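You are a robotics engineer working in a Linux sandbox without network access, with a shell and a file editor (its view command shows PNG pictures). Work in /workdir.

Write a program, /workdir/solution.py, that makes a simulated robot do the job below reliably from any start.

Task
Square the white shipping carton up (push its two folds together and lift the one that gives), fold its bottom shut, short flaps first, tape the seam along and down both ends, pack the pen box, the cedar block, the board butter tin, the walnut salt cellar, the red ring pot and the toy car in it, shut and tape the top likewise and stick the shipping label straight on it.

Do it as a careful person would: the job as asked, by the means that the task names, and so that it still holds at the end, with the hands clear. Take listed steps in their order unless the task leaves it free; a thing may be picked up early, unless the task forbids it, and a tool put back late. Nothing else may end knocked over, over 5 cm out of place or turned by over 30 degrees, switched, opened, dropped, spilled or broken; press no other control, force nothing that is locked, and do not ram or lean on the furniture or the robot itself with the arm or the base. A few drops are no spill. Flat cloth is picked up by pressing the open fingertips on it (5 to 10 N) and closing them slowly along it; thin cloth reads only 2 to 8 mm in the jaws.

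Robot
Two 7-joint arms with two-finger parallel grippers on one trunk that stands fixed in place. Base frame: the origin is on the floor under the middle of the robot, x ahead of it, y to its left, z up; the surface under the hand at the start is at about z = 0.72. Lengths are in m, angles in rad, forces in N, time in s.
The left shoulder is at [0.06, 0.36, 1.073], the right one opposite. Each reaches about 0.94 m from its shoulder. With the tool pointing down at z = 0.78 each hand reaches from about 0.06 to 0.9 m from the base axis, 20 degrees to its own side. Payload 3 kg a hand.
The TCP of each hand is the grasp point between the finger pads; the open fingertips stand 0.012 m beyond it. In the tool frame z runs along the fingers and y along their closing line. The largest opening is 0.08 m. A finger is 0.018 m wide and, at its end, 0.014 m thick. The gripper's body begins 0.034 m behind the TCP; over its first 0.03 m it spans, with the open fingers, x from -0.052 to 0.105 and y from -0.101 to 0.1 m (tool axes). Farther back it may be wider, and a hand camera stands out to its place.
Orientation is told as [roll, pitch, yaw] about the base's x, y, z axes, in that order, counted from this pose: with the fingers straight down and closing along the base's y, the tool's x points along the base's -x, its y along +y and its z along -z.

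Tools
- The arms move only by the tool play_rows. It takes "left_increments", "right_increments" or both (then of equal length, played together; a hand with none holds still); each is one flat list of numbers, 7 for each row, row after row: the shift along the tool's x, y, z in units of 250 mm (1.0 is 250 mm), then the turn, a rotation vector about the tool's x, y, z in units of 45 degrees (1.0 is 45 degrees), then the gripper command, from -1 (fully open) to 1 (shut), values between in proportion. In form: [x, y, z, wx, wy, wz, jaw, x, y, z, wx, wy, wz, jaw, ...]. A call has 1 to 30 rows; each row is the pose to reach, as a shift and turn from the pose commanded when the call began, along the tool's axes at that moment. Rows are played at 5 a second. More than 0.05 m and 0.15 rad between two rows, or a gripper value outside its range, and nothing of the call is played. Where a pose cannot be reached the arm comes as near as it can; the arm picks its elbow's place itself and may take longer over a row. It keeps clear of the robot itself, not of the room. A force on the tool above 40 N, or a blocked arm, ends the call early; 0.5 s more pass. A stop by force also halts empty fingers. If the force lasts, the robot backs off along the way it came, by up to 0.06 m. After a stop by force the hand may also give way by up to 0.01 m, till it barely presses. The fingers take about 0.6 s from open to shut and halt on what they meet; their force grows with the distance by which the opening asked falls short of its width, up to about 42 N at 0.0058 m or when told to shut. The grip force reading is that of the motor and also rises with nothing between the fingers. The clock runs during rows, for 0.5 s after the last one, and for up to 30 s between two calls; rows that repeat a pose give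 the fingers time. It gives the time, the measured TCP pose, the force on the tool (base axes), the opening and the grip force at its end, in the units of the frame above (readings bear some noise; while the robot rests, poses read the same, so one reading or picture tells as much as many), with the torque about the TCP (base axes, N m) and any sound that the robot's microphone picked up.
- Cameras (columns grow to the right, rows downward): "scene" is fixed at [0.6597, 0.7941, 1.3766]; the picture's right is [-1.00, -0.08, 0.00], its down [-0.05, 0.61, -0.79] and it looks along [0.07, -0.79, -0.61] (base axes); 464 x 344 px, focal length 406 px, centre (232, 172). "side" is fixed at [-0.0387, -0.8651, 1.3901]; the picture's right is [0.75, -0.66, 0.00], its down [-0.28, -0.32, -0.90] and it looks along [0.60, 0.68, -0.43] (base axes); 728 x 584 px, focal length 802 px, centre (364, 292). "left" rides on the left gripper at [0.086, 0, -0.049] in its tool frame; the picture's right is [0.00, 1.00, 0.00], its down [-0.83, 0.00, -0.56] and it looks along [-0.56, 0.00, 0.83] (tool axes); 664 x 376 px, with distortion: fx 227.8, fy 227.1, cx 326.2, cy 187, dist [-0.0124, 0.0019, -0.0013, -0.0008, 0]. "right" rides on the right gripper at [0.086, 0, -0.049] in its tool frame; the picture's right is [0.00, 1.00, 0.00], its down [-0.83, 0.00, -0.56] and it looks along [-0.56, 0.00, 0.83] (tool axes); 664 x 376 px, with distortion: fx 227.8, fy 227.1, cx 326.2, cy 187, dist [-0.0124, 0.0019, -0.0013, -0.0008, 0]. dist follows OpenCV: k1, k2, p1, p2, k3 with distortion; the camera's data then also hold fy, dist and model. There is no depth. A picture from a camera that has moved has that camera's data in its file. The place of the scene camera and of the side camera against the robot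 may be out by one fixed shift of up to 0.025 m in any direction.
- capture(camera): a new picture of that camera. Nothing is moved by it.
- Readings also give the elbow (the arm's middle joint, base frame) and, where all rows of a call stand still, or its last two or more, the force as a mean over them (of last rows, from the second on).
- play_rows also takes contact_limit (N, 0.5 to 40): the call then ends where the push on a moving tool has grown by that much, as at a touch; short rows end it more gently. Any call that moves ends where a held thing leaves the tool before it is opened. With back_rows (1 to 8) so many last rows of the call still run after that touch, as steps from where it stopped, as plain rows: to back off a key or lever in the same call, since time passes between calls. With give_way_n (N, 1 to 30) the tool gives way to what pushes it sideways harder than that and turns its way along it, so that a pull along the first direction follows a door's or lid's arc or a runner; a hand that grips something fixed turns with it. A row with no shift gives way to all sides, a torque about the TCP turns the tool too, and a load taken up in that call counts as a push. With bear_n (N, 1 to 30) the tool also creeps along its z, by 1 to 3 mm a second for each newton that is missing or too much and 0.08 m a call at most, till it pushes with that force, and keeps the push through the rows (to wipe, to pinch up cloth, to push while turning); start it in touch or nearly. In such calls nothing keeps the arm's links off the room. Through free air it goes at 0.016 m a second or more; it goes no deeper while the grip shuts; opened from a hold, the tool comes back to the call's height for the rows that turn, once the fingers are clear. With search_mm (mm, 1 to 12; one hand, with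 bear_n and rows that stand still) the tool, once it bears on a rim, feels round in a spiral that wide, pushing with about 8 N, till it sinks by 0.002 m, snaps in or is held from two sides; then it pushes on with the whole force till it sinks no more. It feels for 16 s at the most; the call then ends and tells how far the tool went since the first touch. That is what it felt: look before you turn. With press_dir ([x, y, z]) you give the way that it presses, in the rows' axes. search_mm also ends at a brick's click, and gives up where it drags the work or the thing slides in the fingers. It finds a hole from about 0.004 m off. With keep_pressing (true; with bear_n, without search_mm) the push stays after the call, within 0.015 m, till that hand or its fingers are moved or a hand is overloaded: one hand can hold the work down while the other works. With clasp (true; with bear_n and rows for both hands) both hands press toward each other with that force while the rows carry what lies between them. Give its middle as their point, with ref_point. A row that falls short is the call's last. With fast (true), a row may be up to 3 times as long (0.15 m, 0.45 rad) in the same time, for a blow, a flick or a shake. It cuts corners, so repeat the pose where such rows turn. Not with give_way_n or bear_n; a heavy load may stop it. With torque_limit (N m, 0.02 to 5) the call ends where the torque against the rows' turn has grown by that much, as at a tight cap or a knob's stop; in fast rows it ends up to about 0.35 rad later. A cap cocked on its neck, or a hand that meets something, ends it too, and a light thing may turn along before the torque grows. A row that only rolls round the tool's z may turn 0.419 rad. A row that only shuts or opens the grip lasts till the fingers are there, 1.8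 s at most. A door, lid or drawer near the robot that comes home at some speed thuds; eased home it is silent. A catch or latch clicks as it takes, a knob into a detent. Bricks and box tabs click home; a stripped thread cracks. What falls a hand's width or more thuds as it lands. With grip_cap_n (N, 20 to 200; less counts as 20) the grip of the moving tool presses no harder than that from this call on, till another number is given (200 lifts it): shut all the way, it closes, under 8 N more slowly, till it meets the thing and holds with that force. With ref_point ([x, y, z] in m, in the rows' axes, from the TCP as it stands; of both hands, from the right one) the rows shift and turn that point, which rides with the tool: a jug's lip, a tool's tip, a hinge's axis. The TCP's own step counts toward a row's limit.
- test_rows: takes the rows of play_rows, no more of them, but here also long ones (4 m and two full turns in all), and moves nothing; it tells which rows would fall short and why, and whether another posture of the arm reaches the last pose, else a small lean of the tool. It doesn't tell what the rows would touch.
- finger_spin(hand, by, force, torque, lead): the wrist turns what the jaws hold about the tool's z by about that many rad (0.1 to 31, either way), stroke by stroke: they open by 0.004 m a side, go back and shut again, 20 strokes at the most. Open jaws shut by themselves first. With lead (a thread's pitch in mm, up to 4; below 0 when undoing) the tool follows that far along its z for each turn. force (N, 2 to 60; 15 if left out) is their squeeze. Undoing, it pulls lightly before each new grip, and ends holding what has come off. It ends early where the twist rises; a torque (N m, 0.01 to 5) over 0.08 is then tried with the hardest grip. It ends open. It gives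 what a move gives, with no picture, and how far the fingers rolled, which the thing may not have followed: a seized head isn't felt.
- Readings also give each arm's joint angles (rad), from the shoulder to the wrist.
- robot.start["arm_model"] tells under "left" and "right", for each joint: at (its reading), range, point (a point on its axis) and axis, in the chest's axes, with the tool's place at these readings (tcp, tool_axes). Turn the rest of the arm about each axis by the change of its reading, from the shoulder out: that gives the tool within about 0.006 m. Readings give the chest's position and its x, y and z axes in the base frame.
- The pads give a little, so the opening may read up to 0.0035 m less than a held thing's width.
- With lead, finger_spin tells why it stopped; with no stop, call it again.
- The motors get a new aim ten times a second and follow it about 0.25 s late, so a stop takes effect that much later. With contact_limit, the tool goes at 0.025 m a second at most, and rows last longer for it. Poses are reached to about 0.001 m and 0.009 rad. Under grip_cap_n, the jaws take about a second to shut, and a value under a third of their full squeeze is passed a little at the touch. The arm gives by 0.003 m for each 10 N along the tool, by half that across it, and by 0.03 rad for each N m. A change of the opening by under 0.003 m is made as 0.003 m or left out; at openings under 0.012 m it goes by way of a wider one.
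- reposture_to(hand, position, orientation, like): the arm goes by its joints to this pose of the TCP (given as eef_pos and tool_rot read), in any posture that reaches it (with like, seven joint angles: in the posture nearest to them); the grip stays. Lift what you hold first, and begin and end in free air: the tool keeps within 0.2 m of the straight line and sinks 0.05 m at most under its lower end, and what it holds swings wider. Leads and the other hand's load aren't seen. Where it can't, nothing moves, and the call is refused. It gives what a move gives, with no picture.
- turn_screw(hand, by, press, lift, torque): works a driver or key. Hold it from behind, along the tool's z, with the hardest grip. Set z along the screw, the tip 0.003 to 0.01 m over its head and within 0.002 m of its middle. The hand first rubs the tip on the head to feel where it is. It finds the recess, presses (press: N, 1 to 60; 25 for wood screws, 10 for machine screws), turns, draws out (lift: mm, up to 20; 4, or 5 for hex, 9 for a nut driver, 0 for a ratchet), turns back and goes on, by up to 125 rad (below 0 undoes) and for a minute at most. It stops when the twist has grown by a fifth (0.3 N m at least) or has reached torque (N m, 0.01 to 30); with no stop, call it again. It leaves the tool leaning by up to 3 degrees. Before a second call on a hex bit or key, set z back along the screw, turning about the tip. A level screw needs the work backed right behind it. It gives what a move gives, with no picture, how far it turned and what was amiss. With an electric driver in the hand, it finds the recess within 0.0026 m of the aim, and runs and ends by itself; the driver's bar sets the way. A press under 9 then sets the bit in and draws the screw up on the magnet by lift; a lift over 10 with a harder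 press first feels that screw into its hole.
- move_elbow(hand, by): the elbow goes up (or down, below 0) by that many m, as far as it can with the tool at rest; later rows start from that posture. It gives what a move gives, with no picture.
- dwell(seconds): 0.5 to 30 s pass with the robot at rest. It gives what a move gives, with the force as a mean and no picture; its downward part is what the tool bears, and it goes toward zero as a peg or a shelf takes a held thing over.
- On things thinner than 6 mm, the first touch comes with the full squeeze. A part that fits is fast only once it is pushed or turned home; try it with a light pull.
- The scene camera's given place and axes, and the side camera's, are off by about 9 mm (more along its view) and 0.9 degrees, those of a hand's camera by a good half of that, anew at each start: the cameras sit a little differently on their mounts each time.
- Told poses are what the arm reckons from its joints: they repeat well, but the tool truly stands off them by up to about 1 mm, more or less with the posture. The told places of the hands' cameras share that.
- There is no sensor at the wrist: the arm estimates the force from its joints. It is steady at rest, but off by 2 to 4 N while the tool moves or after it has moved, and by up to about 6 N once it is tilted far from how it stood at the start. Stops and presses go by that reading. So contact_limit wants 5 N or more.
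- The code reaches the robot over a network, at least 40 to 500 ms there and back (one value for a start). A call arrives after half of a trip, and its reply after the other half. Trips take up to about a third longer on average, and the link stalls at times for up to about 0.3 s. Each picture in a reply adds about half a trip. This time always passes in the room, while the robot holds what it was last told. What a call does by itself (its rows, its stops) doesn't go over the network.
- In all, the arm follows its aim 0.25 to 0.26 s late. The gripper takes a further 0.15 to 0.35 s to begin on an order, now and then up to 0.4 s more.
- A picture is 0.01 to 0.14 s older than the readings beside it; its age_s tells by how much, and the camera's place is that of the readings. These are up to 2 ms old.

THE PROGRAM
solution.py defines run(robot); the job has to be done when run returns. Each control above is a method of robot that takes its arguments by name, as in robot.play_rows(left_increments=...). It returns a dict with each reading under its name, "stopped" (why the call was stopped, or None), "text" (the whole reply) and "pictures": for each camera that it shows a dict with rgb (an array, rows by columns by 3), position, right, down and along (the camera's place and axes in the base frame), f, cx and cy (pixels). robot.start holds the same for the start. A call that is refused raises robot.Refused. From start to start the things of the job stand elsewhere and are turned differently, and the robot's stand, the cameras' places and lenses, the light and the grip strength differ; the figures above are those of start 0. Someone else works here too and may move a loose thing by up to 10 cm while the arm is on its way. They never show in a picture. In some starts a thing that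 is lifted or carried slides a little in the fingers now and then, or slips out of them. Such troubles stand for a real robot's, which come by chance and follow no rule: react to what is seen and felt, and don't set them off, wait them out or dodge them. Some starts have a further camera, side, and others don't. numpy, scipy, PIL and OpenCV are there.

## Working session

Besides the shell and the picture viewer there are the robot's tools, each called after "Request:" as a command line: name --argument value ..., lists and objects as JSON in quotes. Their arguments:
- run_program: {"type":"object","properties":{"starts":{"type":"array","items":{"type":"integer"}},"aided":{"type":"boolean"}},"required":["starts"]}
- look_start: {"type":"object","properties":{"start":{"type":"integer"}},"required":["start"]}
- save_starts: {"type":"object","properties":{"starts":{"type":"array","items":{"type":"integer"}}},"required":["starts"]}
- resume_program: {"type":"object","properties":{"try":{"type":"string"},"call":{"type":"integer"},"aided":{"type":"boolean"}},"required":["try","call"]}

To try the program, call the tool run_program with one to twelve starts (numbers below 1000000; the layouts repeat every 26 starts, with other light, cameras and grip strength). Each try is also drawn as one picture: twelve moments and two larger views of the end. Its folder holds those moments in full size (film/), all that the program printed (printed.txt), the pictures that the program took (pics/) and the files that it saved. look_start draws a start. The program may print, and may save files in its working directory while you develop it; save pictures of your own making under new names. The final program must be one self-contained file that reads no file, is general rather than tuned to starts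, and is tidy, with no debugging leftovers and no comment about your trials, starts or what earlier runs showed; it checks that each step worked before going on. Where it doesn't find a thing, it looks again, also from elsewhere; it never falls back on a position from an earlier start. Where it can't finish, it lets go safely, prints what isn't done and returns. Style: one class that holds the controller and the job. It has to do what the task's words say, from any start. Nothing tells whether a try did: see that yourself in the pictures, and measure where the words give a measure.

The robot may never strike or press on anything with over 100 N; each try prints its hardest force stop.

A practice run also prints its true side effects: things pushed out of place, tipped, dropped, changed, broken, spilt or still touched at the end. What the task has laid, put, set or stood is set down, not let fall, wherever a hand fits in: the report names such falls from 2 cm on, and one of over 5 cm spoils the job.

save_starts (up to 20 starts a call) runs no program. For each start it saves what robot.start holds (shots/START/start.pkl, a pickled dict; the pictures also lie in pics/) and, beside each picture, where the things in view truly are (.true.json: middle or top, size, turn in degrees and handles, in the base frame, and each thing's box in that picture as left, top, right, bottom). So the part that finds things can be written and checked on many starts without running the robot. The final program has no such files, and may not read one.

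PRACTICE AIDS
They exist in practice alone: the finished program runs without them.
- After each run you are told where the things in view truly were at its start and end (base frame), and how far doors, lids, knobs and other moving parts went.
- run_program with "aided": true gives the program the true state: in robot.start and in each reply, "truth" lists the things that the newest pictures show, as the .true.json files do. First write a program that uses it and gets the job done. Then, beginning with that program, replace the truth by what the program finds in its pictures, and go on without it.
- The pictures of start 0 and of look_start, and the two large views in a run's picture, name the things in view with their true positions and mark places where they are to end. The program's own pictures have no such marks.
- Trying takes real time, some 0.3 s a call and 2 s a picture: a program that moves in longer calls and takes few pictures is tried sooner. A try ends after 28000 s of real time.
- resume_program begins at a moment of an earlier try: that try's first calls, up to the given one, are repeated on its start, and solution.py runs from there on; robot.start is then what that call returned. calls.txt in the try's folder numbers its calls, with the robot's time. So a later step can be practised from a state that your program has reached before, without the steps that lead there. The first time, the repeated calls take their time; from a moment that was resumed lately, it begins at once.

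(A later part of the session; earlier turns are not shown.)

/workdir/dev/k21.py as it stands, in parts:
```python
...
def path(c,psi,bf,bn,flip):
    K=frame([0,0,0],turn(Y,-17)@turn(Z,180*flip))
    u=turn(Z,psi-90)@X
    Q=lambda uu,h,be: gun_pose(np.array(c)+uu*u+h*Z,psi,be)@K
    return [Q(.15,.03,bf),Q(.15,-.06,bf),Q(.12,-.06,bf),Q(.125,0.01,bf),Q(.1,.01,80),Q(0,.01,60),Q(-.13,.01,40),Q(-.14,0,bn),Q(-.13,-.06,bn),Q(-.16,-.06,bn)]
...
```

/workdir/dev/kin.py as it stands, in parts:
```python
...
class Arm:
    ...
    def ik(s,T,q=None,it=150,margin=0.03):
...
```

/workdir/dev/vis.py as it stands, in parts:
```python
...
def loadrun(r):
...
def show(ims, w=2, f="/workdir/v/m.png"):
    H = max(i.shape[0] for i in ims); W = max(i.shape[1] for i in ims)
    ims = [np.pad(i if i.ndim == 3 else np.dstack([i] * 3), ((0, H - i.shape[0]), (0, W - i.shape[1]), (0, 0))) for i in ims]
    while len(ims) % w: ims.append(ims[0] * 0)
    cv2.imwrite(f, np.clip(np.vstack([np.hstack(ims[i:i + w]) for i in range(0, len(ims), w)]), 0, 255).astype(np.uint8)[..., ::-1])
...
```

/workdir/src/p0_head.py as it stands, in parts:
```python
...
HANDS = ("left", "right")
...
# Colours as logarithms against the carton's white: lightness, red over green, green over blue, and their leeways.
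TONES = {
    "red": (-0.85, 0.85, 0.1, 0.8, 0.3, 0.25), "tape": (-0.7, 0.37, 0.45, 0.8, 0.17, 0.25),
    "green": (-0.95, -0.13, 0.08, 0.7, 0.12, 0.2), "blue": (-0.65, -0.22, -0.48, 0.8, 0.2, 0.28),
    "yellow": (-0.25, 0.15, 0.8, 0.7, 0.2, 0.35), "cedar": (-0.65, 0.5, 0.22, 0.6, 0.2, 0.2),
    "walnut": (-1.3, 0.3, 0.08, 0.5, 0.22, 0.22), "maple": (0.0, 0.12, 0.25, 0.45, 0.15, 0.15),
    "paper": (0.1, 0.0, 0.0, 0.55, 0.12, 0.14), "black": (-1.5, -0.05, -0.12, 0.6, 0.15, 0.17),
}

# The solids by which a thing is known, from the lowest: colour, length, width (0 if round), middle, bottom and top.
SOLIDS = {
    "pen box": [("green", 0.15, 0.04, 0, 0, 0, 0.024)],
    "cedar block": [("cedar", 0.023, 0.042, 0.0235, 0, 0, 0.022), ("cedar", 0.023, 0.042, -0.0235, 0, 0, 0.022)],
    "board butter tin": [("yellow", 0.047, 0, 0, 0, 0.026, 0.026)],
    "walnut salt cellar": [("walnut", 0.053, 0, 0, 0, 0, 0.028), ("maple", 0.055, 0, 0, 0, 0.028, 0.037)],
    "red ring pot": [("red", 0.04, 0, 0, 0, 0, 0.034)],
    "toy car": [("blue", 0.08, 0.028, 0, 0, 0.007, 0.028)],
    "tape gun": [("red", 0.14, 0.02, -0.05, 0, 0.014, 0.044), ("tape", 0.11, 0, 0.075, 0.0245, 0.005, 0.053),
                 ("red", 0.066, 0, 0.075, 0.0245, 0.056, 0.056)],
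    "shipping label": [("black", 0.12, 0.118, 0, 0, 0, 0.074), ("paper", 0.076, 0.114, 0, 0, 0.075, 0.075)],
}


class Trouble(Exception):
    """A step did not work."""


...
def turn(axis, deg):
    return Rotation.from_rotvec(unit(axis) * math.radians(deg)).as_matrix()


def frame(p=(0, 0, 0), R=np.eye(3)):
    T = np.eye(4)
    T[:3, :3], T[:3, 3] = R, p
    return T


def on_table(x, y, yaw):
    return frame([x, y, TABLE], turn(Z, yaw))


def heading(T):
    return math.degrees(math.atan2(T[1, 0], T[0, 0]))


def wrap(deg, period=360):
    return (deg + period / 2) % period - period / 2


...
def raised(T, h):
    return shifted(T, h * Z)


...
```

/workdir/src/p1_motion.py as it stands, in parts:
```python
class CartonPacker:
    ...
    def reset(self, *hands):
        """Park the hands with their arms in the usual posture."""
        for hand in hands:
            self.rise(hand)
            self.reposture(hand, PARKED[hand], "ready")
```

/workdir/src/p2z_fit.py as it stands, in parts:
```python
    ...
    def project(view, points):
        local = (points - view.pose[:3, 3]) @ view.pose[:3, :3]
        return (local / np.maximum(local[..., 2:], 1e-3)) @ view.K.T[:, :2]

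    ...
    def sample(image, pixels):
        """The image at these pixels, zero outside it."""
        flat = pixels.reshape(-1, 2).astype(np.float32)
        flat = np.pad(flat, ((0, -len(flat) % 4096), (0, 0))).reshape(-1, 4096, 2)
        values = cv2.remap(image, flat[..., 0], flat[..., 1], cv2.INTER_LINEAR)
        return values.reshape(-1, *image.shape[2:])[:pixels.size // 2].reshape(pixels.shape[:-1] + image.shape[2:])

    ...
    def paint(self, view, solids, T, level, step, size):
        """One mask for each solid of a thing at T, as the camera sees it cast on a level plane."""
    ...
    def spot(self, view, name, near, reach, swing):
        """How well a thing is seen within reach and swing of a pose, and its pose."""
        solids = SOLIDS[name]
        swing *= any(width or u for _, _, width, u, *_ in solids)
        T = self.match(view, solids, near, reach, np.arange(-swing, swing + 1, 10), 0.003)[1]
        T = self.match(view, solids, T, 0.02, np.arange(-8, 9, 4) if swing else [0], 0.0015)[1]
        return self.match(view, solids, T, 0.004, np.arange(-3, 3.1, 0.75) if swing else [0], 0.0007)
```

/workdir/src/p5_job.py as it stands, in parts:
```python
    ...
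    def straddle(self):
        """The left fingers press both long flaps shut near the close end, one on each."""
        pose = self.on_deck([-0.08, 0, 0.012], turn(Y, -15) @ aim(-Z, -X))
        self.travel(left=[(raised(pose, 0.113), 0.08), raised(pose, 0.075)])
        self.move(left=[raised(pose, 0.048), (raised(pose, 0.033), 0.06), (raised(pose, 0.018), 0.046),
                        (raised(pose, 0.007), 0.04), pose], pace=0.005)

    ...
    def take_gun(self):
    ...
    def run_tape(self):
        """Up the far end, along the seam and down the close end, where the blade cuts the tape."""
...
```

```bash
cd /workdir; sed -i 's/("black", 0.12, 0.118, 0, 0, 0, 0.074)/("black", 0.12, 0.118, 0, 0.026, 0, 0.074)/' src/p0_head.py
cat > dev/spot.py <<'E'
import sys; sys.path.insert(0,'/workdir/dev')
from vis import *
runs=sys.argv[1:] or ['042_start%d'%s for s in (0,2,4,5,8,15)]
res={}
for r in runs:
    job,out=loadrun(r); T={}
    for o in out: T.update(o['T'])
    for k,o in enumerate(out[8:]):
        v=o['view']
        for n in SOLIDS:
            right=n in('tape gun','shipping label')
            if right!=(v.hand=='right'): continue
            t=T['red tape gun' if n=='tape gun' else n]
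            G=on_table(*t['centre'][:2],t['yaw'])
            if n=='tape gun': G=G@frame([-.033,-.017,0])
            if not right: G=raised(G,.015)
            px=job.project(v,np.array([t['centre']]))
            if job.sample(v.clear,px)[0]<.9: continue
            near=frame(G[:3,3]+[.04,-.03,0],turn(Z,-90 if n!='tape gun' else 0)); t0=time.time()
            s,P=job.spot(v,n,near,.15,40)
            e=(P[:2,3]-G[:2,3])*1000; a=wrap(heading(P)-t['yaw'],180) if SOLIDS[n][0][2] else 0
            res.setdefault((n,k//2),[]).append([s,*e,a,time.time()-t0])
for k,a in sorted(res.items()):
    a=np.array(a); print(k,len(a),'score',a[:,0].min().round(2),a[:,0].max().round(2),'err',np.median(a[:,1:4],0).round(1),'spread',np.abs(a[:,1:4]-np.median(a[:,1:4],0)).max(0).round(1),'t',a[:,4].max().round(2))
E
python3 dev/spot.py
```

```text
('board butter tin', 0) 6 score 0.85 0.91 err [-0.5  0.4  0. ] spread [2.2 1.1 0. ] t 0.02
('board butter tin', 1) 6 score 0.22 0.7 err [-1.3  0.8  0. ] spread [2.3 2.3 0. ] t 0.08
('board butter tin', 2) 6 score 0.88 0.93 err [-0.5  0.   0. ] spread [1.5 0.7 0. ] t 0.03
('cedar block', 0) 6 score 0.56 0.68 err [-0.9  1.1 -1.9] spread [1.9 0.4 1.1] t 0.07
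('cedar block', 1) 6 score 0.64 0.69 err [-1.2 -0.4 -1.5] spread [2.2 2.6 1.2] t 0.2
('cedar block', 2) 6 score 0.47 0.55 err [-0.5  1.5  0.3] spread [0.8 0.7 0.7] t 0.07
('pen box', 0) 6 score 0.65 0.78 err [1.8 0.  0.5] spread [3.  1.5 1.5] t 0.14
('pen box', 1) 6 score 0.66 0.78 err [-0.9  0.  -0.2] spread [2.  2.3 0.8] t 0.16
('pen box', 2) 6 score 0.5 0.72 err [ 2.4 -1.2  2.3] spread [ 2.9 16.6 15.2] t 0.11
('red ring pot', 0) 6 score 0.72 0.81 err [-3.2 -0.   0. ] spread [2.7 0.8 0. ] t 0.03
('red ring pot', 1) 6 score 0.57 0.71 err [ 0.1 -2.9  0. ] spread [3.1 3.1 0. ] t 0.04
('red ring pot', 2) 6 score 0.83 0.9 err [-1.2  1.1  0. ] spread [2.3 0.4 0. ] t 0.04
('shipping label', 0) 5 score 0.57 0.72 err [-0.5  0.   1.3] spread [3.  0.8 1. ] t 0.51
('shipping label', 1) 6 score 0.71 0.79 err [-0.5  0.7  0.3] spread [2.2 0.8 0.5] t 0.55
('tape gun', 0) 6 score 0.72 0.76 err [-4.3  1.2  0.9] spread [3.  1.1 0.6] t 0.79
('tape gun', 1) 5 score 0.47 0.58 err [-2.  -1.4  3. ] spread [47.  45.7 48. ] t 0.88
('tape gun', 2) 6 score 0.68 0.78 err [-4.7  1.1  0.8] spread [3.4 1.2 0.2] t 0.78
('toy car', 0) 6 score 0.76 0.82 err [-0.1  0.8 -0.4] spread [1.8 1.5 5.1] t 0.05
('toy car', 1) 6 score 0.53 0.63 err [-1.3 -1.9 20. ] spread [1.5 2.6 3.5] t 0.1
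('toy car', 2) 6 score 0.65 0.79 err [-1.6  0.8 -4.4] spread [1.9 5.3 5.6] t 0.05
('walnut salt cellar', 0) 6 score 0.62 0.71 err [-4.2  0.8  0. ] spread [2.2 0.8 0. ] t 0.07
('walnut salt cellar', 1) 6 score 0.41 1.07 err [0.2 0.  0. ] spread [3.7 2.2 0. ] t 0.11
('walnut salt cellar', 2) 6 score 0.59 0.71 err [-2.4  2.2  0. ] spread [1.2 0.7 0. ] t 0.07
```

```bash
cd /workdir; cat > dev/over.py <<'E'
import sys; sys.path.insert(0,'/workdir/dev')
from vis import *
def over(job,v,n,G,half=.06,step=.0005):
    solids=SOLIDS[n]; level=G[2,3]+np.mean([s[5:] for s in solids]); size=int(half/step)
    grid=np.mgrid[-size:size+1,-size:size+1].transpose(1,2,0)*step
    im=job.sample(v.rgb,job.project(v,np.dstack([G[:2,3]+grid,np.full(grid.shape[:2],level)])))
    im=(im*1.5).clip(0,255).astype(np.uint8).copy()
    for m in job.paint(v,solids,G,level,step,size):
        cv2.drawContours(im,cv2.findContours(m.astype(np.uint8),cv2.RETR_LIST,cv2.CHAIN_APPROX_NONE)[0],-1,(0,255,0),1)
    return im[::-1,::-1]
if __name__=="__main__":
    job,out=loadrun('042_start2'); T={}
    for o in out: T.update(o['T'])
    ims=[]
    for k in (8,10,12):
        for n in list(SOLIDS)[1:6]:
            t=T[n]; ims.append(over(job,out[k]['view'],n,raised(on_table(*t['centre'][:2],t['yaw']),.015)))
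    t=T['red tape gun']; G=on_table(*t['centre'][:2],t['yaw'])@frame([-.033,-.017,0])
    for k in (9,13): 
        ims.append(over(job,out[k]['view'],'tape gun',G,.19,.19/120))
    show(ims,6)
E
python3 dev/over.py
```

```text
(no output)
```

View /workdir/v/m.png

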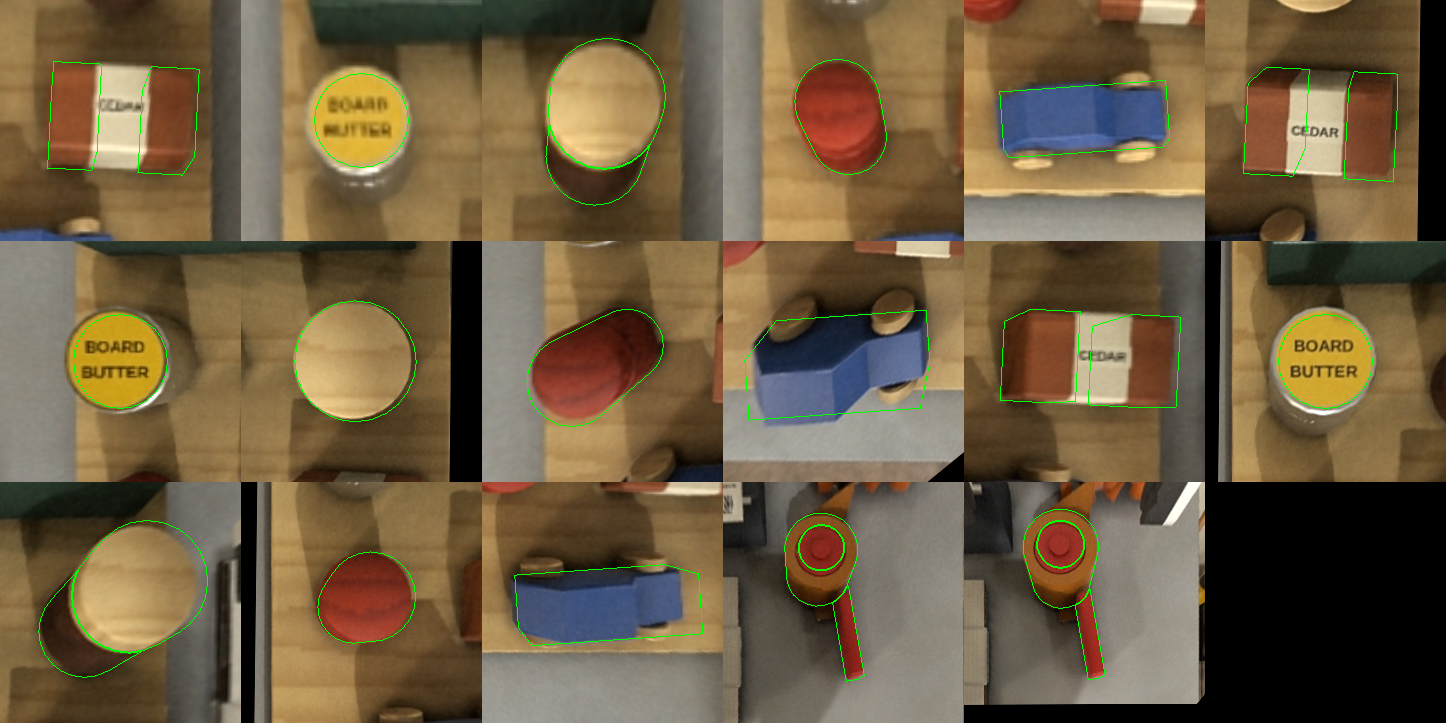

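```bash
cd /workdir; cat > dev/fitsolid.py <<'E'
import sys; sys.path.insert(0,'/workdir/dev')
from vis import *
from scipy.optimize import minimize
data=[loadrun('042_start%d'%s) for s in (0,2,4,5,8,15)]
SOLIDS["toy car"]=[("blue",.08,.028,0,0,.006,.018),("blue",.042,.028,-.012,0,.018,.032)]
SOLIDS["tape gun"]=[("red",.14,.02,-.05,0,.014,.044),("tape",.11,0,.075,.0245,.005,.05),("red",.074,0,.075,.0245,.052,.052)]
free={"toy car":[(0,1),(0,2),(0,5),(0,6),(1,1),(1,2),(1,3),(1,6)],"walnut salt cellar":[(0,1),(0,6),(1,1),(1,6)],"red ring pot":[(0,1),(0,5),(0,6)],
"pen box":[(0,1),(0,2),(0,6)],"tape gun":[(0,1),(0,2),(0,3),(0,4),(0,5),(0,6),(1,1),(1,3),(1,4),(1,5),(1,6),(2,1),(2,3),(2,4),(2,6)],"board butter tin":[(0,1),(0,6)],"shipping label":[(1,1),(1,2),(1,6)]}
for n,fr in free.items():
    items=[]; step=.0012 if n in('tape gun','pen box','shipping label') else .0006; size=int((.2 if n=='tape gun' else .12 if step>.001 else .065)/step)
    for job,out in data:
        T={}
        for o in out: T.update(o['T'])
        right=n in('tape gun','shipping label'); t=T['red tape gun' if n=='tape gun' else n]; G=on_table(*t['centre'][:2],t['yaw'])
        G=G@frame([-.033,-.017,0]) if n=='tape gun' else G if right else raised(G,.015)
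        for o in out[8:]:
            v=o['view']
            if right!=(v.hand=='right') or job.sample(v.clear,job.project(v,np.array([t['centre']])))[0]<.9: continue
            level=G[2,3]+.02; grid=np.mgrid[-size:size+1,-size:size+1].transpose(1,2,0)*step
            if n=='shipping label': level=.795
            px=job.project(v,np.dstack([G[:2,3]+grid,np.full(grid.shape[:2],level)]))
            tn=job.sample(v.tones,px)-job.white[v.hand]; cl=job.sample(v.clear,px)
            items.append((job,v,G,level,tn,cl,{s[0]:cl*(np.exp(-np.sum(((tn-TONES[s[0]][:3])/TONES[s[0]][3:])**4,2))-.4) for s in SOLIDS[n]}))
    def mk(x):
        S=[list(s) for s in SOLIDS[n]]
        for (i,j),d in zip(fr,x): S[i][j]+=d/1000
        if n=='walnut salt cellar': S[1][5]=S[0][6]
        if n=='toy car': S[1][5]=S[0][6]
        if n in('tape gun','board butter tin','shipping label'): S[-1][5]=S[-1][6]
        return S
    def cost(x):
        S=mk(x); c=0
        for job,v,G,level,tn,cl,L in items:
            for m,s in zip(job.paint(v,S,G,level,step,size),S): c-=np.sum(m*L[s[0]])
        return c
    x=np.zeros(len(fr)); c=cost(x)
    for d in (2,2,1,1,.5,.5):
        for k in range(len(x)):
            for sg in (1,-1):
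                while True:
                    y=x.copy(); y[k]+=sg*d; cy=cost(y)
                    if cy<c and abs(y[k])<12: x,c=y,cy
                    else: break
    S=mk(x); print(n,[[s[0]]+[round(float(a),4) for a in s[1:]] for s in S])
    for k,s in enumerate(S):
        tt=np.concatenate([tn[(cv2.erode(job.paint(v,S,G,level,step,size)[k],np.ones((3,3)))*cl)>.9] for job,v,G,level,tn,cl,L in items])
        print('    ',s[0],np.percentile(tt,[5,50,95],axis=0).T.round(2).tolist())
E
time python3 dev/fitsolid.py
```

```text
toy car [['blue', 0.082, 0.025, 0.0, 0.0, 0.017, 0.018], ['blue', 0.0405, 0.0245, -0.0085, 0.0, 0.018, 0.032]]
     blue [[-1.0, -0.54, -0.3], [-0.3, -0.2, -0.04], [-0.51, -0.42, -0.22]]
     blue [[-1.21, -0.55, -0.11], [-0.32, -0.24, -0.09], [-0.52, -0.44, -0.25]]
walnut salt cellar [['walnut', 0.0505, 0.0, 0.0, 0.0, 0.0, 0.024], ['maple', 0.0545, 0.0, 0.0, 0.0, 0.024, 0.0325]]
     walnut [[-1.48, -1.18, -0.85], [0.23, 0.29, 0.34], [0.16, 0.22, 0.35]]
     maple [[-0.39, -0.14, 0.13], [0.1, 0.14, 0.17], [0.24, 0.28, 0.32]]
red ring pot [['red', 0.04, 0.0, 0.0, 0.0, 0.0045, 0.028]]
     red [[-1.37, -0.86, -0.51], [0.6, 0.76, 0.84], [0.09, 0.19, 0.27]]
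pen box [['green', 0.146, 0.0355, 0.0, 0.0, 0.0, 0.026]]
     green [[-1.5, -0.96, -0.42], [-0.25, -0.16, -0.0], [0.05, 0.11, 0.24]]
tape gun [['red', 0.1285, 0.018, -0.0545, 0.0, 0.015, 0.042], ['tape', 0.1075, 0.0, 0.072, 0.027, 0.0125, 0.054], ['red', 0.0735, 0.0, 0.0705, 0.027, 0.053, 0.053]]
     red [[-1.41, -0.91, -0.69], [0.75, 0.99, 1.07], [-0.0, 0.07, 0.13]]
     tape [[-1.35, -0.75, -0.54], [0.31, 0.39, 0.47], [0.33, 0.55, 0.72]]
     red [[-1.17, -0.88, -0.71], [0.8, 0.91, 1.0], [0.0, 0.05, 0.16]]
board butter tin [['yellow', 0.047, 0.0, 0.0, 0.0, 0.026, 0.026]]
     yellow [[-0.87, -0.32, -0.08], [0.13, 0.17, 0.22], [0.58, 0.9, 1.34]]
shipping label [['black', 0.12, 0.118, 0.0, 0.026, 0.0, 0.074], ['paper', 0.077, 0.117, 0.0, 0.0, 0.076, 0.076]]
     black [[-1.49, -1.12, -0.6], [-0.1, -0.05, 0.01], [-0.14, -0.08, -0.02]]
     paper [[-0.49, -0.03, 0.23], [-0.02, 0.0, 0.02], [-0.03, -0.0, 0.03]]
real	0m7.924s
user	0m7.670s
sys	0m0.353s
```

```bash
cd /workdir; python3 - <<'E'
s=open('src/p0_head.py').read()
a=s.index('TONES = {'); b=s.index('class Trouble')
s=s[:a]+'''TONES = {
    "red": (-0.9, 0.85, 0.12, 0.8, 0.3, 0.25), "tape": (-0.8, 0.39, 0.53, 0.8, 0.17, 0.3),
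    "green": (-0.95, -0.15, 0.12, 0.8, 0.15, 0.2), "blue": (-0.6, -0.22, -0.42, 0.8, 0.2, 0.28),
    "yellow": (-0.35, 0.17, 0.95, 0.8, 0.2, 0.5), "cedar": (-0.65, 0.5, 0.22, 0.7, 0.2, 0.2),
    "walnut": (-1.25, 0.29, 0.22, 0.5, 0.15, 0.18), "maple": (-0.05, 0.14, 0.28, 0.45, 0.12, 0.12),
    "paper": (0.0, 0.0, 0.0, 0.55, 0.12, 0.14), "black": (-1.2, -0.05, -0.08, 0.6, 0.13, 0.15),
}

# The solids by which a thing is known, from the lowest: colour, length, width (0 if round), middle, bottom and top.
SOLIDS = {
    "pen box": [("green", 0.148, 0.037, 0, 0, 0, 0.025)],
    "cedar block": [("cedar", 0.023, 0.041, 0.0235, 0, 0, 0.022), ("cedar", 0.023, 0.041, -0.0235, 0, 0, 0.022)],
    "board butter tin": [("yellow", 0.047, 0, 0, 0, 0.026, 0.026)],
    "walnut salt cellar": [("walnut", 0.051, 0, 0, 0, 0, 0.024), ("maple", 0.0545, 0, 0, 0, 0.024, 0.033)],
    "red ring pot": [("red", 0.04, 0, 0, 0, 0.004, 0.028)],
    "toy car": [("blue", 0.082, 0.025, 0, 0, 0.014, 0.018), ("blue", 0.041, 0.025, -0.0085, 0, 0.018, 0.032)],
    "tape gun": [("red", 0.129, 0.018, -0.0545, 0, 0.015, 0.042), ("tape", 0.108, 0, 0.072, 0.0265, 0.012, 0.054),
                 ("red", 0.0735, 0, 0.071, 0.0265, 0.053, 0.053)],
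    "shipping label": [("black", 0.12, 0.118, 0, 0.026, 0, 0.074), ("paper", 0.076, 0.115, 0, 0, 0.0755, 0.0755)],
}


'''+s[b:]
open('src/p0_head.py','w').write(s)
E
python3 dev/spot.py | cut -c1-130
cat > dev/wp.py <<'E'
import sys; sys.path.insert(0,'/workdir/dev')
from fake import *
import itertools
class F(Fake):
    def play(s, rows, **o):
        for h, path in rows.items():
            A = kin.ARM[h]
            for T, g in path:
                s.q[h], (d, a) = A.ik(T, s.q[h], it=30); s.worst=max(s.worst,d+.1*a)
                m = np.minimum(s.q[h] - A.lo, A.hi - s.q[h])
                if m.min()<s.mm: s.mm=m.min(); s.j=(h[0],int(m.argmin())+1)
                s.aimed[h], s.opening[h] = T, g
for x,y,a in itertools.product((.66,.69),(-.06,-.12),(-10,-20,-30)):
    out=[]
    for deck in (.187,.1038):
        f=F(); f.worst=0; f.mm=9; f.box=on_table(x,y,a); f.deck=deck; f.reset(*HANDS); f.take_gun(); f.straddle(); f.worst=0; f.mm=9; f.run_tape(); out.append((round(f.worst,4),round(float(f.mm),2),f.j))
    print(x,y,a,out)
E
time python3 dev/wp.py
```

```text
('board butter tin', 0) 6 score 0.87 0.91 err [-0.1  0.4  0. ] spread [1.9 1.1 0. ] t 0.02
('board butter tin', 1) 6 score 0.78 0.94 err [-1.3  0.4  0. ] spread [2.3 1.9 0. ] t 0.02
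('board butter tin', 2) 6 score 0.88 0.95 err [-0.5  0.   0. ] spread [1.5 0.7 0. ] t 0.02
('cedar block', 0) 6 score 0.58 0.69 err [-1.2  1.1 -1.1] spread [2.2 0.4 1.1] t 0.06
('cedar block', 1) 6 score 0.68 0.71 err [-1.2  0.  -1. ] spread [1.5 2.2 1.5] t 0.06
('cedar block', 2) 6 score 0.49 0.56 err [-0.5  1.5 -0.2] spread [0.8 0.7 1.2] t 0.06
('pen box', 0) 6 score 0.79 0.87 err [0.6 0.4 0.8] spread [1.9 1.1 1.5] t 0.1
('pen box', 1) 6 score 0.79 0.87 err [-1.6  0.   0. ] spread [2.6 2.2 0.5] t 0.09
('pen box', 2) 6 score 0.6 0.83 err [ 1. -0.  1.] spread [ 2.2 16.4 16.2] t 0.1
('red ring pot', 0) 6 score 0.89 0.94 err [-1.3  0.4  0. ] spread [2.3 1.1 0. ] t 0.02
('red ring pot', 1) 6 score 0.71 0.87 err [-1.3  0.8  0. ] spread [1.5 2.3 0. ] t 0.03
('red ring pot', 2) 6 score 0.94 0.97 err [-0.2  0.   0. ] spread [1.1 0.7 0. ] t 0.03
('shipping label', 0) 5 score 0.62 0.81 err [-0.5 -0.7  0.8] spread [2.9 1.4 1.2] t 0.44
('shipping label', 1) 6 score 0.86 0.89 err [-0.8  1.1  0. ] spread [2.6 0.4 0.5] t 0.45
('tape gun', 0) 6 score 0.86 0.89 err [-1.2  0.   0.2] spread [3.  0.7 0.5] t 0.63
('tape gun', 1) 5 score 0.65 0.74 err [ 1.7 -2.2  1. ] spread [46.3 43.4 50. ] t 0.64
('tape gun', 2) 6 score 0.83 0.88 err [-1.   0.4  0.1] spread [2.7 1.1 0.4] t 0.63
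('toy car', 0) 6 score 0.91 0.95 err [-1.2  0.4 -0.1] spread [2.2 1.1 0.6] t 0.03
('toy car', 1) 6 score 0.69 0.81 err [-2.4 -1.1  2.4] spread [1.1 2.6 1.4] t 0.03
('toy car', 2) 6 score 0.87 0.97 err [-0.5  1.5 -0.2] spread [0.8 0.7 0.5] t 0.03
('walnut salt cellar', 0) 6 score 0.81 0.89 err [-1.2  0.4  0. ] spread [2.2 1.1 0. ] t 0.06
('walnut salt cellar', 1) 6 score 0.32 1.1 err [-2.6  1.1  0. ] spread [12.4 20.8  0. ] t 0.06
('walnut salt cellar', 2) 6 score 0.73 0.89 err [ 0.3 -0.4  0. ] spread [0.7 0.4 0. ] t 0.06
0.66 -0.06 -10 [(np.float64(0.0), 0.2, ('r', 5)), (np.float64(0.0), 0.23, ('r', 5))]
0.66 -0.06 -20 [(np.float64(0.0451), 0.03, ('r', 5)), (np.float64(0.0122), 0.03, ('r', 5))]
0.66 -0.06 -30 [(np.float64(0.0728), 0.03, ('r', 5)), (np.float64(0.0804), 0.03, ('r', 5))]
0.66 -0.12 -10 [(np.float64(0.0), 0.1, ('r', 4)), (np.float64(0.0), 0.13, ('r', 4))]
0.66 -0.12 -20 [(np.float64(0.0151), 0.03, ('r', 5)), (np.float64(0.0051), 0.03, ('r', 5))]
0.66 -0.12 -30 [(np.float64(0.1001), 0.03, ('r', 5)), (np.float64(0.0499), 0.03, ('r', 5))]
0.69 -0.06 -10 [(np.float64(0.0132), 0.19, ('r', 4)), (np.float64(0.0054), 0.13, ('r', 2))]
0.69 -0.06 -20 [(np.float64(0.0298), 0.03, ('r', 5)), (np.float64(0.0022), 0.03, ('r', 5))]
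0.69 -0.06 -30 [(np.float64(0.079), 0.03, ('r', 5)), (np.float64(0.0678), 0.03, ('r', 5))]
0.69 -0.12 -10 [(np.float64(0.0091), 0.17, ('r', 4)), (np.float64(0.0003), 0.22, ('r', 4))]
0.69 -0.12 -20 [(np.float64(0.001), 0.03, ('r', 5)), (np.float64(0.0), 0.12, ('r', 5))]
0.69 -0.12 -30 [(np.float64(0.0725), 0.03, ('r', 5)), (np.float64(0.0381), 0.03, ('r', 5))]
real	0m19.389s
user	0m19.236s
sys	0m0.051s
```

```bash
cd /workdir; cat dev/e17.py; cat dev/e19.py; cat runs/032_start9/printed.txt | cut -c1-220 | tail -30
```

```text
def run(robot):
    b = Base(robot)
    def st(t='',cam='scene'):
        b.say(t); b.shot(cam)
        out=[]
        for n,t in b.things().items():
            if n=='C': out.append(f"C {t['centre']} {t.get('yaw')}")
            elif 'top flap' in n: out.append(f"{n[2]}={t['now']:.0f}")
            elif n in G: d=np.array(t['centre'])-c; out.append(f"{n.split()[-1]} {d@u:.3f},{d@v:.3f},{d[2]:.3f} t{t.get('tilt')} y{t.get('yaw')}")
        print('    ','; '.join(out))
    def up(T,h): return frame(T[:3,3]+Z*h,T[:3,:3])
    c=np.array([.688,-.121,0]); u=turn(Z,-20)@X; v=turn(Z,-20)@Y
    G={'board butter tin':((.805,.273),-90,.054,.026,1,.004,1,.064),'walnut salt cellar':((.805,.18),-90,.055,.037,-1,.004,1,.062),
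       'toy car':((.645,.225),-86,.041,.034,1,.012,-1,.070),'cedar block':((.72,.181),-93,.042,.022,-1,.014,-1,.070)}
    for n,(p,yaw,w,hh,row,off,end,to) in G.items():
        R=turn(Z,yaw+90+90*row)@DOWN
        T=frame(np.array([*p,0.7505])+R[:,0]*off,R)
        b.go(left=[up(T,0.22),up(T,0.05)],jaws=dict(left=w+0.016)); b.go(left=T,step=0.015)
        b.grip(left=0,opts=dict(grip_cap_n=20)); b.grip(left=0); b.say('held')
        R=turn(Z,-20+90*row)@DOWN
        def B(uu,z,tilt=0): return frame(c+uu*u+row*0.0255*v+Z*z,turn(v,-tilt)@R)
        b.go(left=[up(T,0.21),B(0,0.96),B(0,0.92)])
        b.go(left=[B(0,0.80),B(end*0.013,0.76)],step=0.02); st('in')
        b.go(left=B(end*0.013,0.7435),step=0.005); b.say('down')
        b.grip(left=w+0.012); b.go(left=B(end*0.013,0.7435+hh+0.005),step=0.015)
        b.go(left=B(-end*0.014,0.7435+hh+0.005,end*-10),jaws=dict(left=0.0)); b.grip(left=0)
        b.go(left=B(-end*0.03,0.752,end*-10),step=0.01); st('behind')
        b.go(left=[B(end*0.013,0.7435)],step=0.008,twist=0.05)
        b.grip(left=min(0.08,2*(to-0.013-0.018))); st('pushed')
        b.go(left=[B(0,0.76),B(0,0.96)],step=0.03,jaws=dict(left=0.03))
    st('end'); b.shot('left')
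def run(robot):
    b = Base(robot); b.jaw['right']=0
    def st(t='',cams=('left',)):
        b.say(t)
        for cam in cams: b.shot(cam)
        print('    ',[(t['centre'],t.get('yaw'),t.get('tilt'),t.get('foot_top_z')) for n,t in b.things().items() if 'ng label' in n])
    def P(x,zz,th,y=-0.17):
        th=math.radians(th); return frame([x,y,zz],aim([math.cos(th),0,-math.sin(th)],x=-Y))
    b.go(left=frame([0.74,0.06,0.82],aim([0.0,-0.95,-0.25],x=Z)),right=[P(.78,.88,35,-.32),P(.70,.88,40)]); st('over')
    b.go(right=P(.70,.808,40),step=0.01); st('near')
    b.go(right=P(.70,.800,40),step=0.002); st('touch')
    b.grip(right=0.012); st('open')
    b.go(right=P(.685,.775,50),step=0.004,jaws=dict(right=0.02)); st('lower')
    b.go(right=P(.678,.762,58),step=0.004); st('lower2')
    b.go(right=P(.65,.765,58),step=0.004); st('out')
     C [0.671, -0.208, 0.772] 159.0; block -0.073,0.295,0.746 t0 y-93.0; tin 0.061,0.028,0.740 t0 y-111.0; cellar 0.007,-0.030,0.777 t0 y-110.0; car -0.159,0.310,0.752 t0 y-86.0; f=0
[422.1] down | l p=[0.684, -0.145, 0.759] e=18.3/0.016 F=[-1.1, -2.2, 3.0] g=0.0540 | r p=[0.601, -0.3, 1.05] e=0.5/0.003 F=[-0.5, 0.1, -0.3] g=0.0699
[427.9] behind | l p=[0.661, -0.137, 0.774] e=24.0/0.102 F=[3.6, -3.5, 13.1] g=0.0000 | r p=[0.6, -0.3, 1.05] e=0.4/0.003 F=[-0.6, 0.7, -1.8] g=0.0699
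     C [0.659, -0.204, 0.772] 158.0; block -0.073,0.295,0.746 t0 y-93.0; tin 0.052,0.026,0.740 t0 y-112.0; cellar -0.003,-0.030,0.742 t0 y-110.0; car -0.159,0.310,0.752 t0 y-86.0; f=0; r=-2
[432.0] pushed | l p=[0.698, -0.152, 0.772] e=29.8/0.091 F=[-0.4, -2.1, 3.2] g=0.0617 | r p=[0.601, -0.3, 1.05] e=0.5/0.003 F=[-0.5, 0.7, -0.7] g=0.0699
     C [0.683, -0.213, 0.772] 158.0; block -0.073,0.295,0.746 t0 y-93.0; tin 0.078,0.025,0.740 t0 y-112.0; cellar 0.039,-0.031,0.742 t0 y-110.0; car -0.159,0.310,0.752 t0 y-86.0; f=0
STOP stopped in row 1 (left hand): the force on the tool passed its limit at 46 N (the readings
[444.5] held | l p=[0.655, 0.208, 0.768] e=0.6/0.006 F=[-2.8, -3.4, 6.0] g=0.0256 | r p=[0.6, -0.3, 1.05] e=0.3/0.003 F=[-1.1, -0.2, -0.7] g=0.0699
STOP stopped in row 5 (left hand): the force on the tool passed its limit at 59 N (the readings
[447.0] in | l p=[0.659, 0.21, 0.767] e=0.0/0.000 F=[-2.2, -2.4, 8.4] g=0.0256 | r p=[0.6, -0.3, 1.05] e=0.2/0.003 F=[-1.1, 1.1, -0.6] g=0.0699
     C [0.667, -0.207, 0.772] 157.0; block -0.073,0.295,0.746 t0 y-93.0; tin 0.063,0.025,0.740 t0 y-113.0; cellar 0.023,-0.031,0.742 t0 y-111.0; car -0.147,0.317,0.752 t0 y-85.0; f=0; b=-1; r=-2
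[449.8] down | l p=[0.664, 0.197, 0.767] e=290.9/0.421 F=[-2.0, -0.5, 7.3] g=0.0256 | r p=[0.6, -0.299, 1.05] e=0.5/0.003 F=[0.3, 0.9, -1.5] g=0.0699
[458.1] behind | l p=[0.707, 0.2, 0.777] e=308.8/0.417 F=[-3.7, -0.2, 4.3] g=0.0000 | r p=[0.6, -0.3, 1.05] e=0.4/0.003 F=[-1.6, 0.5, -0.5] g=0.0699
     C [0.667, -0.207, 0.772] 157.0; block -0.072,0.295,0.746 t0 y-93.0; tin 0.063,0.025,0.740 t0 y-113.0; cellar 0.023,-0.031,0.742 t0 y-111.0; car -0.145,0.302,0.752 t0 y-87.0; f=0; b=-1; r=-2; l=0
[461.5] pushed | l p=[0.664, 0.197, 0.769] e=291.7/0.420 F=[-0.9, -1.3, 8.5] g=0.0776 | r p=[0.6, -0.3, 1.05] e=0.3/0.003 F=[-1.4, 0.4, -0.7] g=0.0699
     C [0.667, -0.207, 0.772] 157.0; block -0.072,0.295,0.746 t0 y-93.0; tin 0.063,0.025,0.740 t0 y-113.0; cellar 0.023,-0.031,0.742 t0 y-111.0; car -0.198,0.279,0.752 t2 y-91.0; f=0; b=-1; r=-2
STOP stopped in row 3 (left hand): the force on the tool passed its limit at 54 N (the readings
[467.5] held | l p=[0.669, 0.194, 0.764] e=0.9/0.005 F=[-2.9, -1.1, 2.6] g=0.0000 | r p=[0.6, -0.3, 1.05] e=0.4/0.003 F=[0.0, -1.3, -0.3] g=0.0699
[478.3] in | l p=[0.67, -0.143, 0.772] e=12.6/0.007 F=[-1.2, -3.4, 22.9] g=0.0000 | r p=[0.6, -0.3, 1.05] e=0.5/0.002 F=[-1.1, 0.1, -1.5] g=0.0699
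     C [0.663, -0.206, 0.772] 156.0; block -0.067,0.292,0.746 t0 y-96.0; tin 0.060,0.024,0.740 t0 y-113.0; cellar 0.019,-0.031,0.742 t0 y-112.0; car -0.213,0.266,0.740 t90 y-87.0; f=0; r=-4
STOP stopped in row 4 (left hand): the force on the tool passed its limit at 46 N (the readings
[479.6] down | l p=[0.671, -0.143, 0.773] e=0.0/0.000 F=[-2.1, -1.5, 4.4] g=0.0006 | r p=[0.6, -0.3, 1.05] e=0.7/0.002 F=[0.6, 0.1, -1.1] g=0.0699
STOP stopped in row 3 (left hand): the force on the tool passed its limit at 47 N (the readings
[485.7] behind | l p=[0.703, -0.155, 0.773] e=0.0/0.000 F=[-3.2, 1.6, 8.6] g=0.0004 | r p=[0.6, -0.3, 1.05] e=0.5/0.001 F=[0.1, 1.7, -1.6] g=0.0699
     C [0.68, -0.213, 0.772] 156.0; block -0.067,0.292,0.746 t0 y-96.0; tin 0.079,0.022,0.740 t0 y-113.0; cellar 0.039,-0.028,0.742 t0 y-105.0; car -0.213,0.266,0.740 t90 y-87.0; f=0
STOP stopped in row 7 (left hand): the force on the tool passed its limit at 47 N (the readings
[489.7] pushed | l p=[0.684, -0.147, 0.773] e=0.4/0.003 F=[-1.3, -2.2, 1.7] g=0.0780 | r p=[0.601, -0.3, 1.05] e=0.8/0.001 F=[0.5, 0.1, 0.7] g=0.0699
     C [0.666, -0.208, 0.772] 155.0; block -0.067,0.292,0.746 t0 y-96.0; tin 0.067,0.022,0.740 t0 y-114.0; cellar 0.025,-0.027,0.742 t0 y-106.0; car -0.213,0.266,0.740 t90 y-87.0; f=0
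[491.9] end | l p=[0.679, -0.144, 0.96] e=0.9/0.004 F=[-3.0, -2.5, 1.3] g=0.0302 | r p=[0.601, -0.3, 1.05] e=1.0/0.001 F=[-0.4, 0.5, -1.6] g=0.0699
     C [0.663, -0.205, 0.772] 154.0; block -0.067,0.292,0.746 t0 y-96.0; tin 0.065,0.023,0.740 t0 y-115.0; cellar 0.001,-0.028,0.742 t0 y-106.0; car -0.213,0.266,0.740 t90 y-87.0; f=0; b=-2; r=-1; l=0
```

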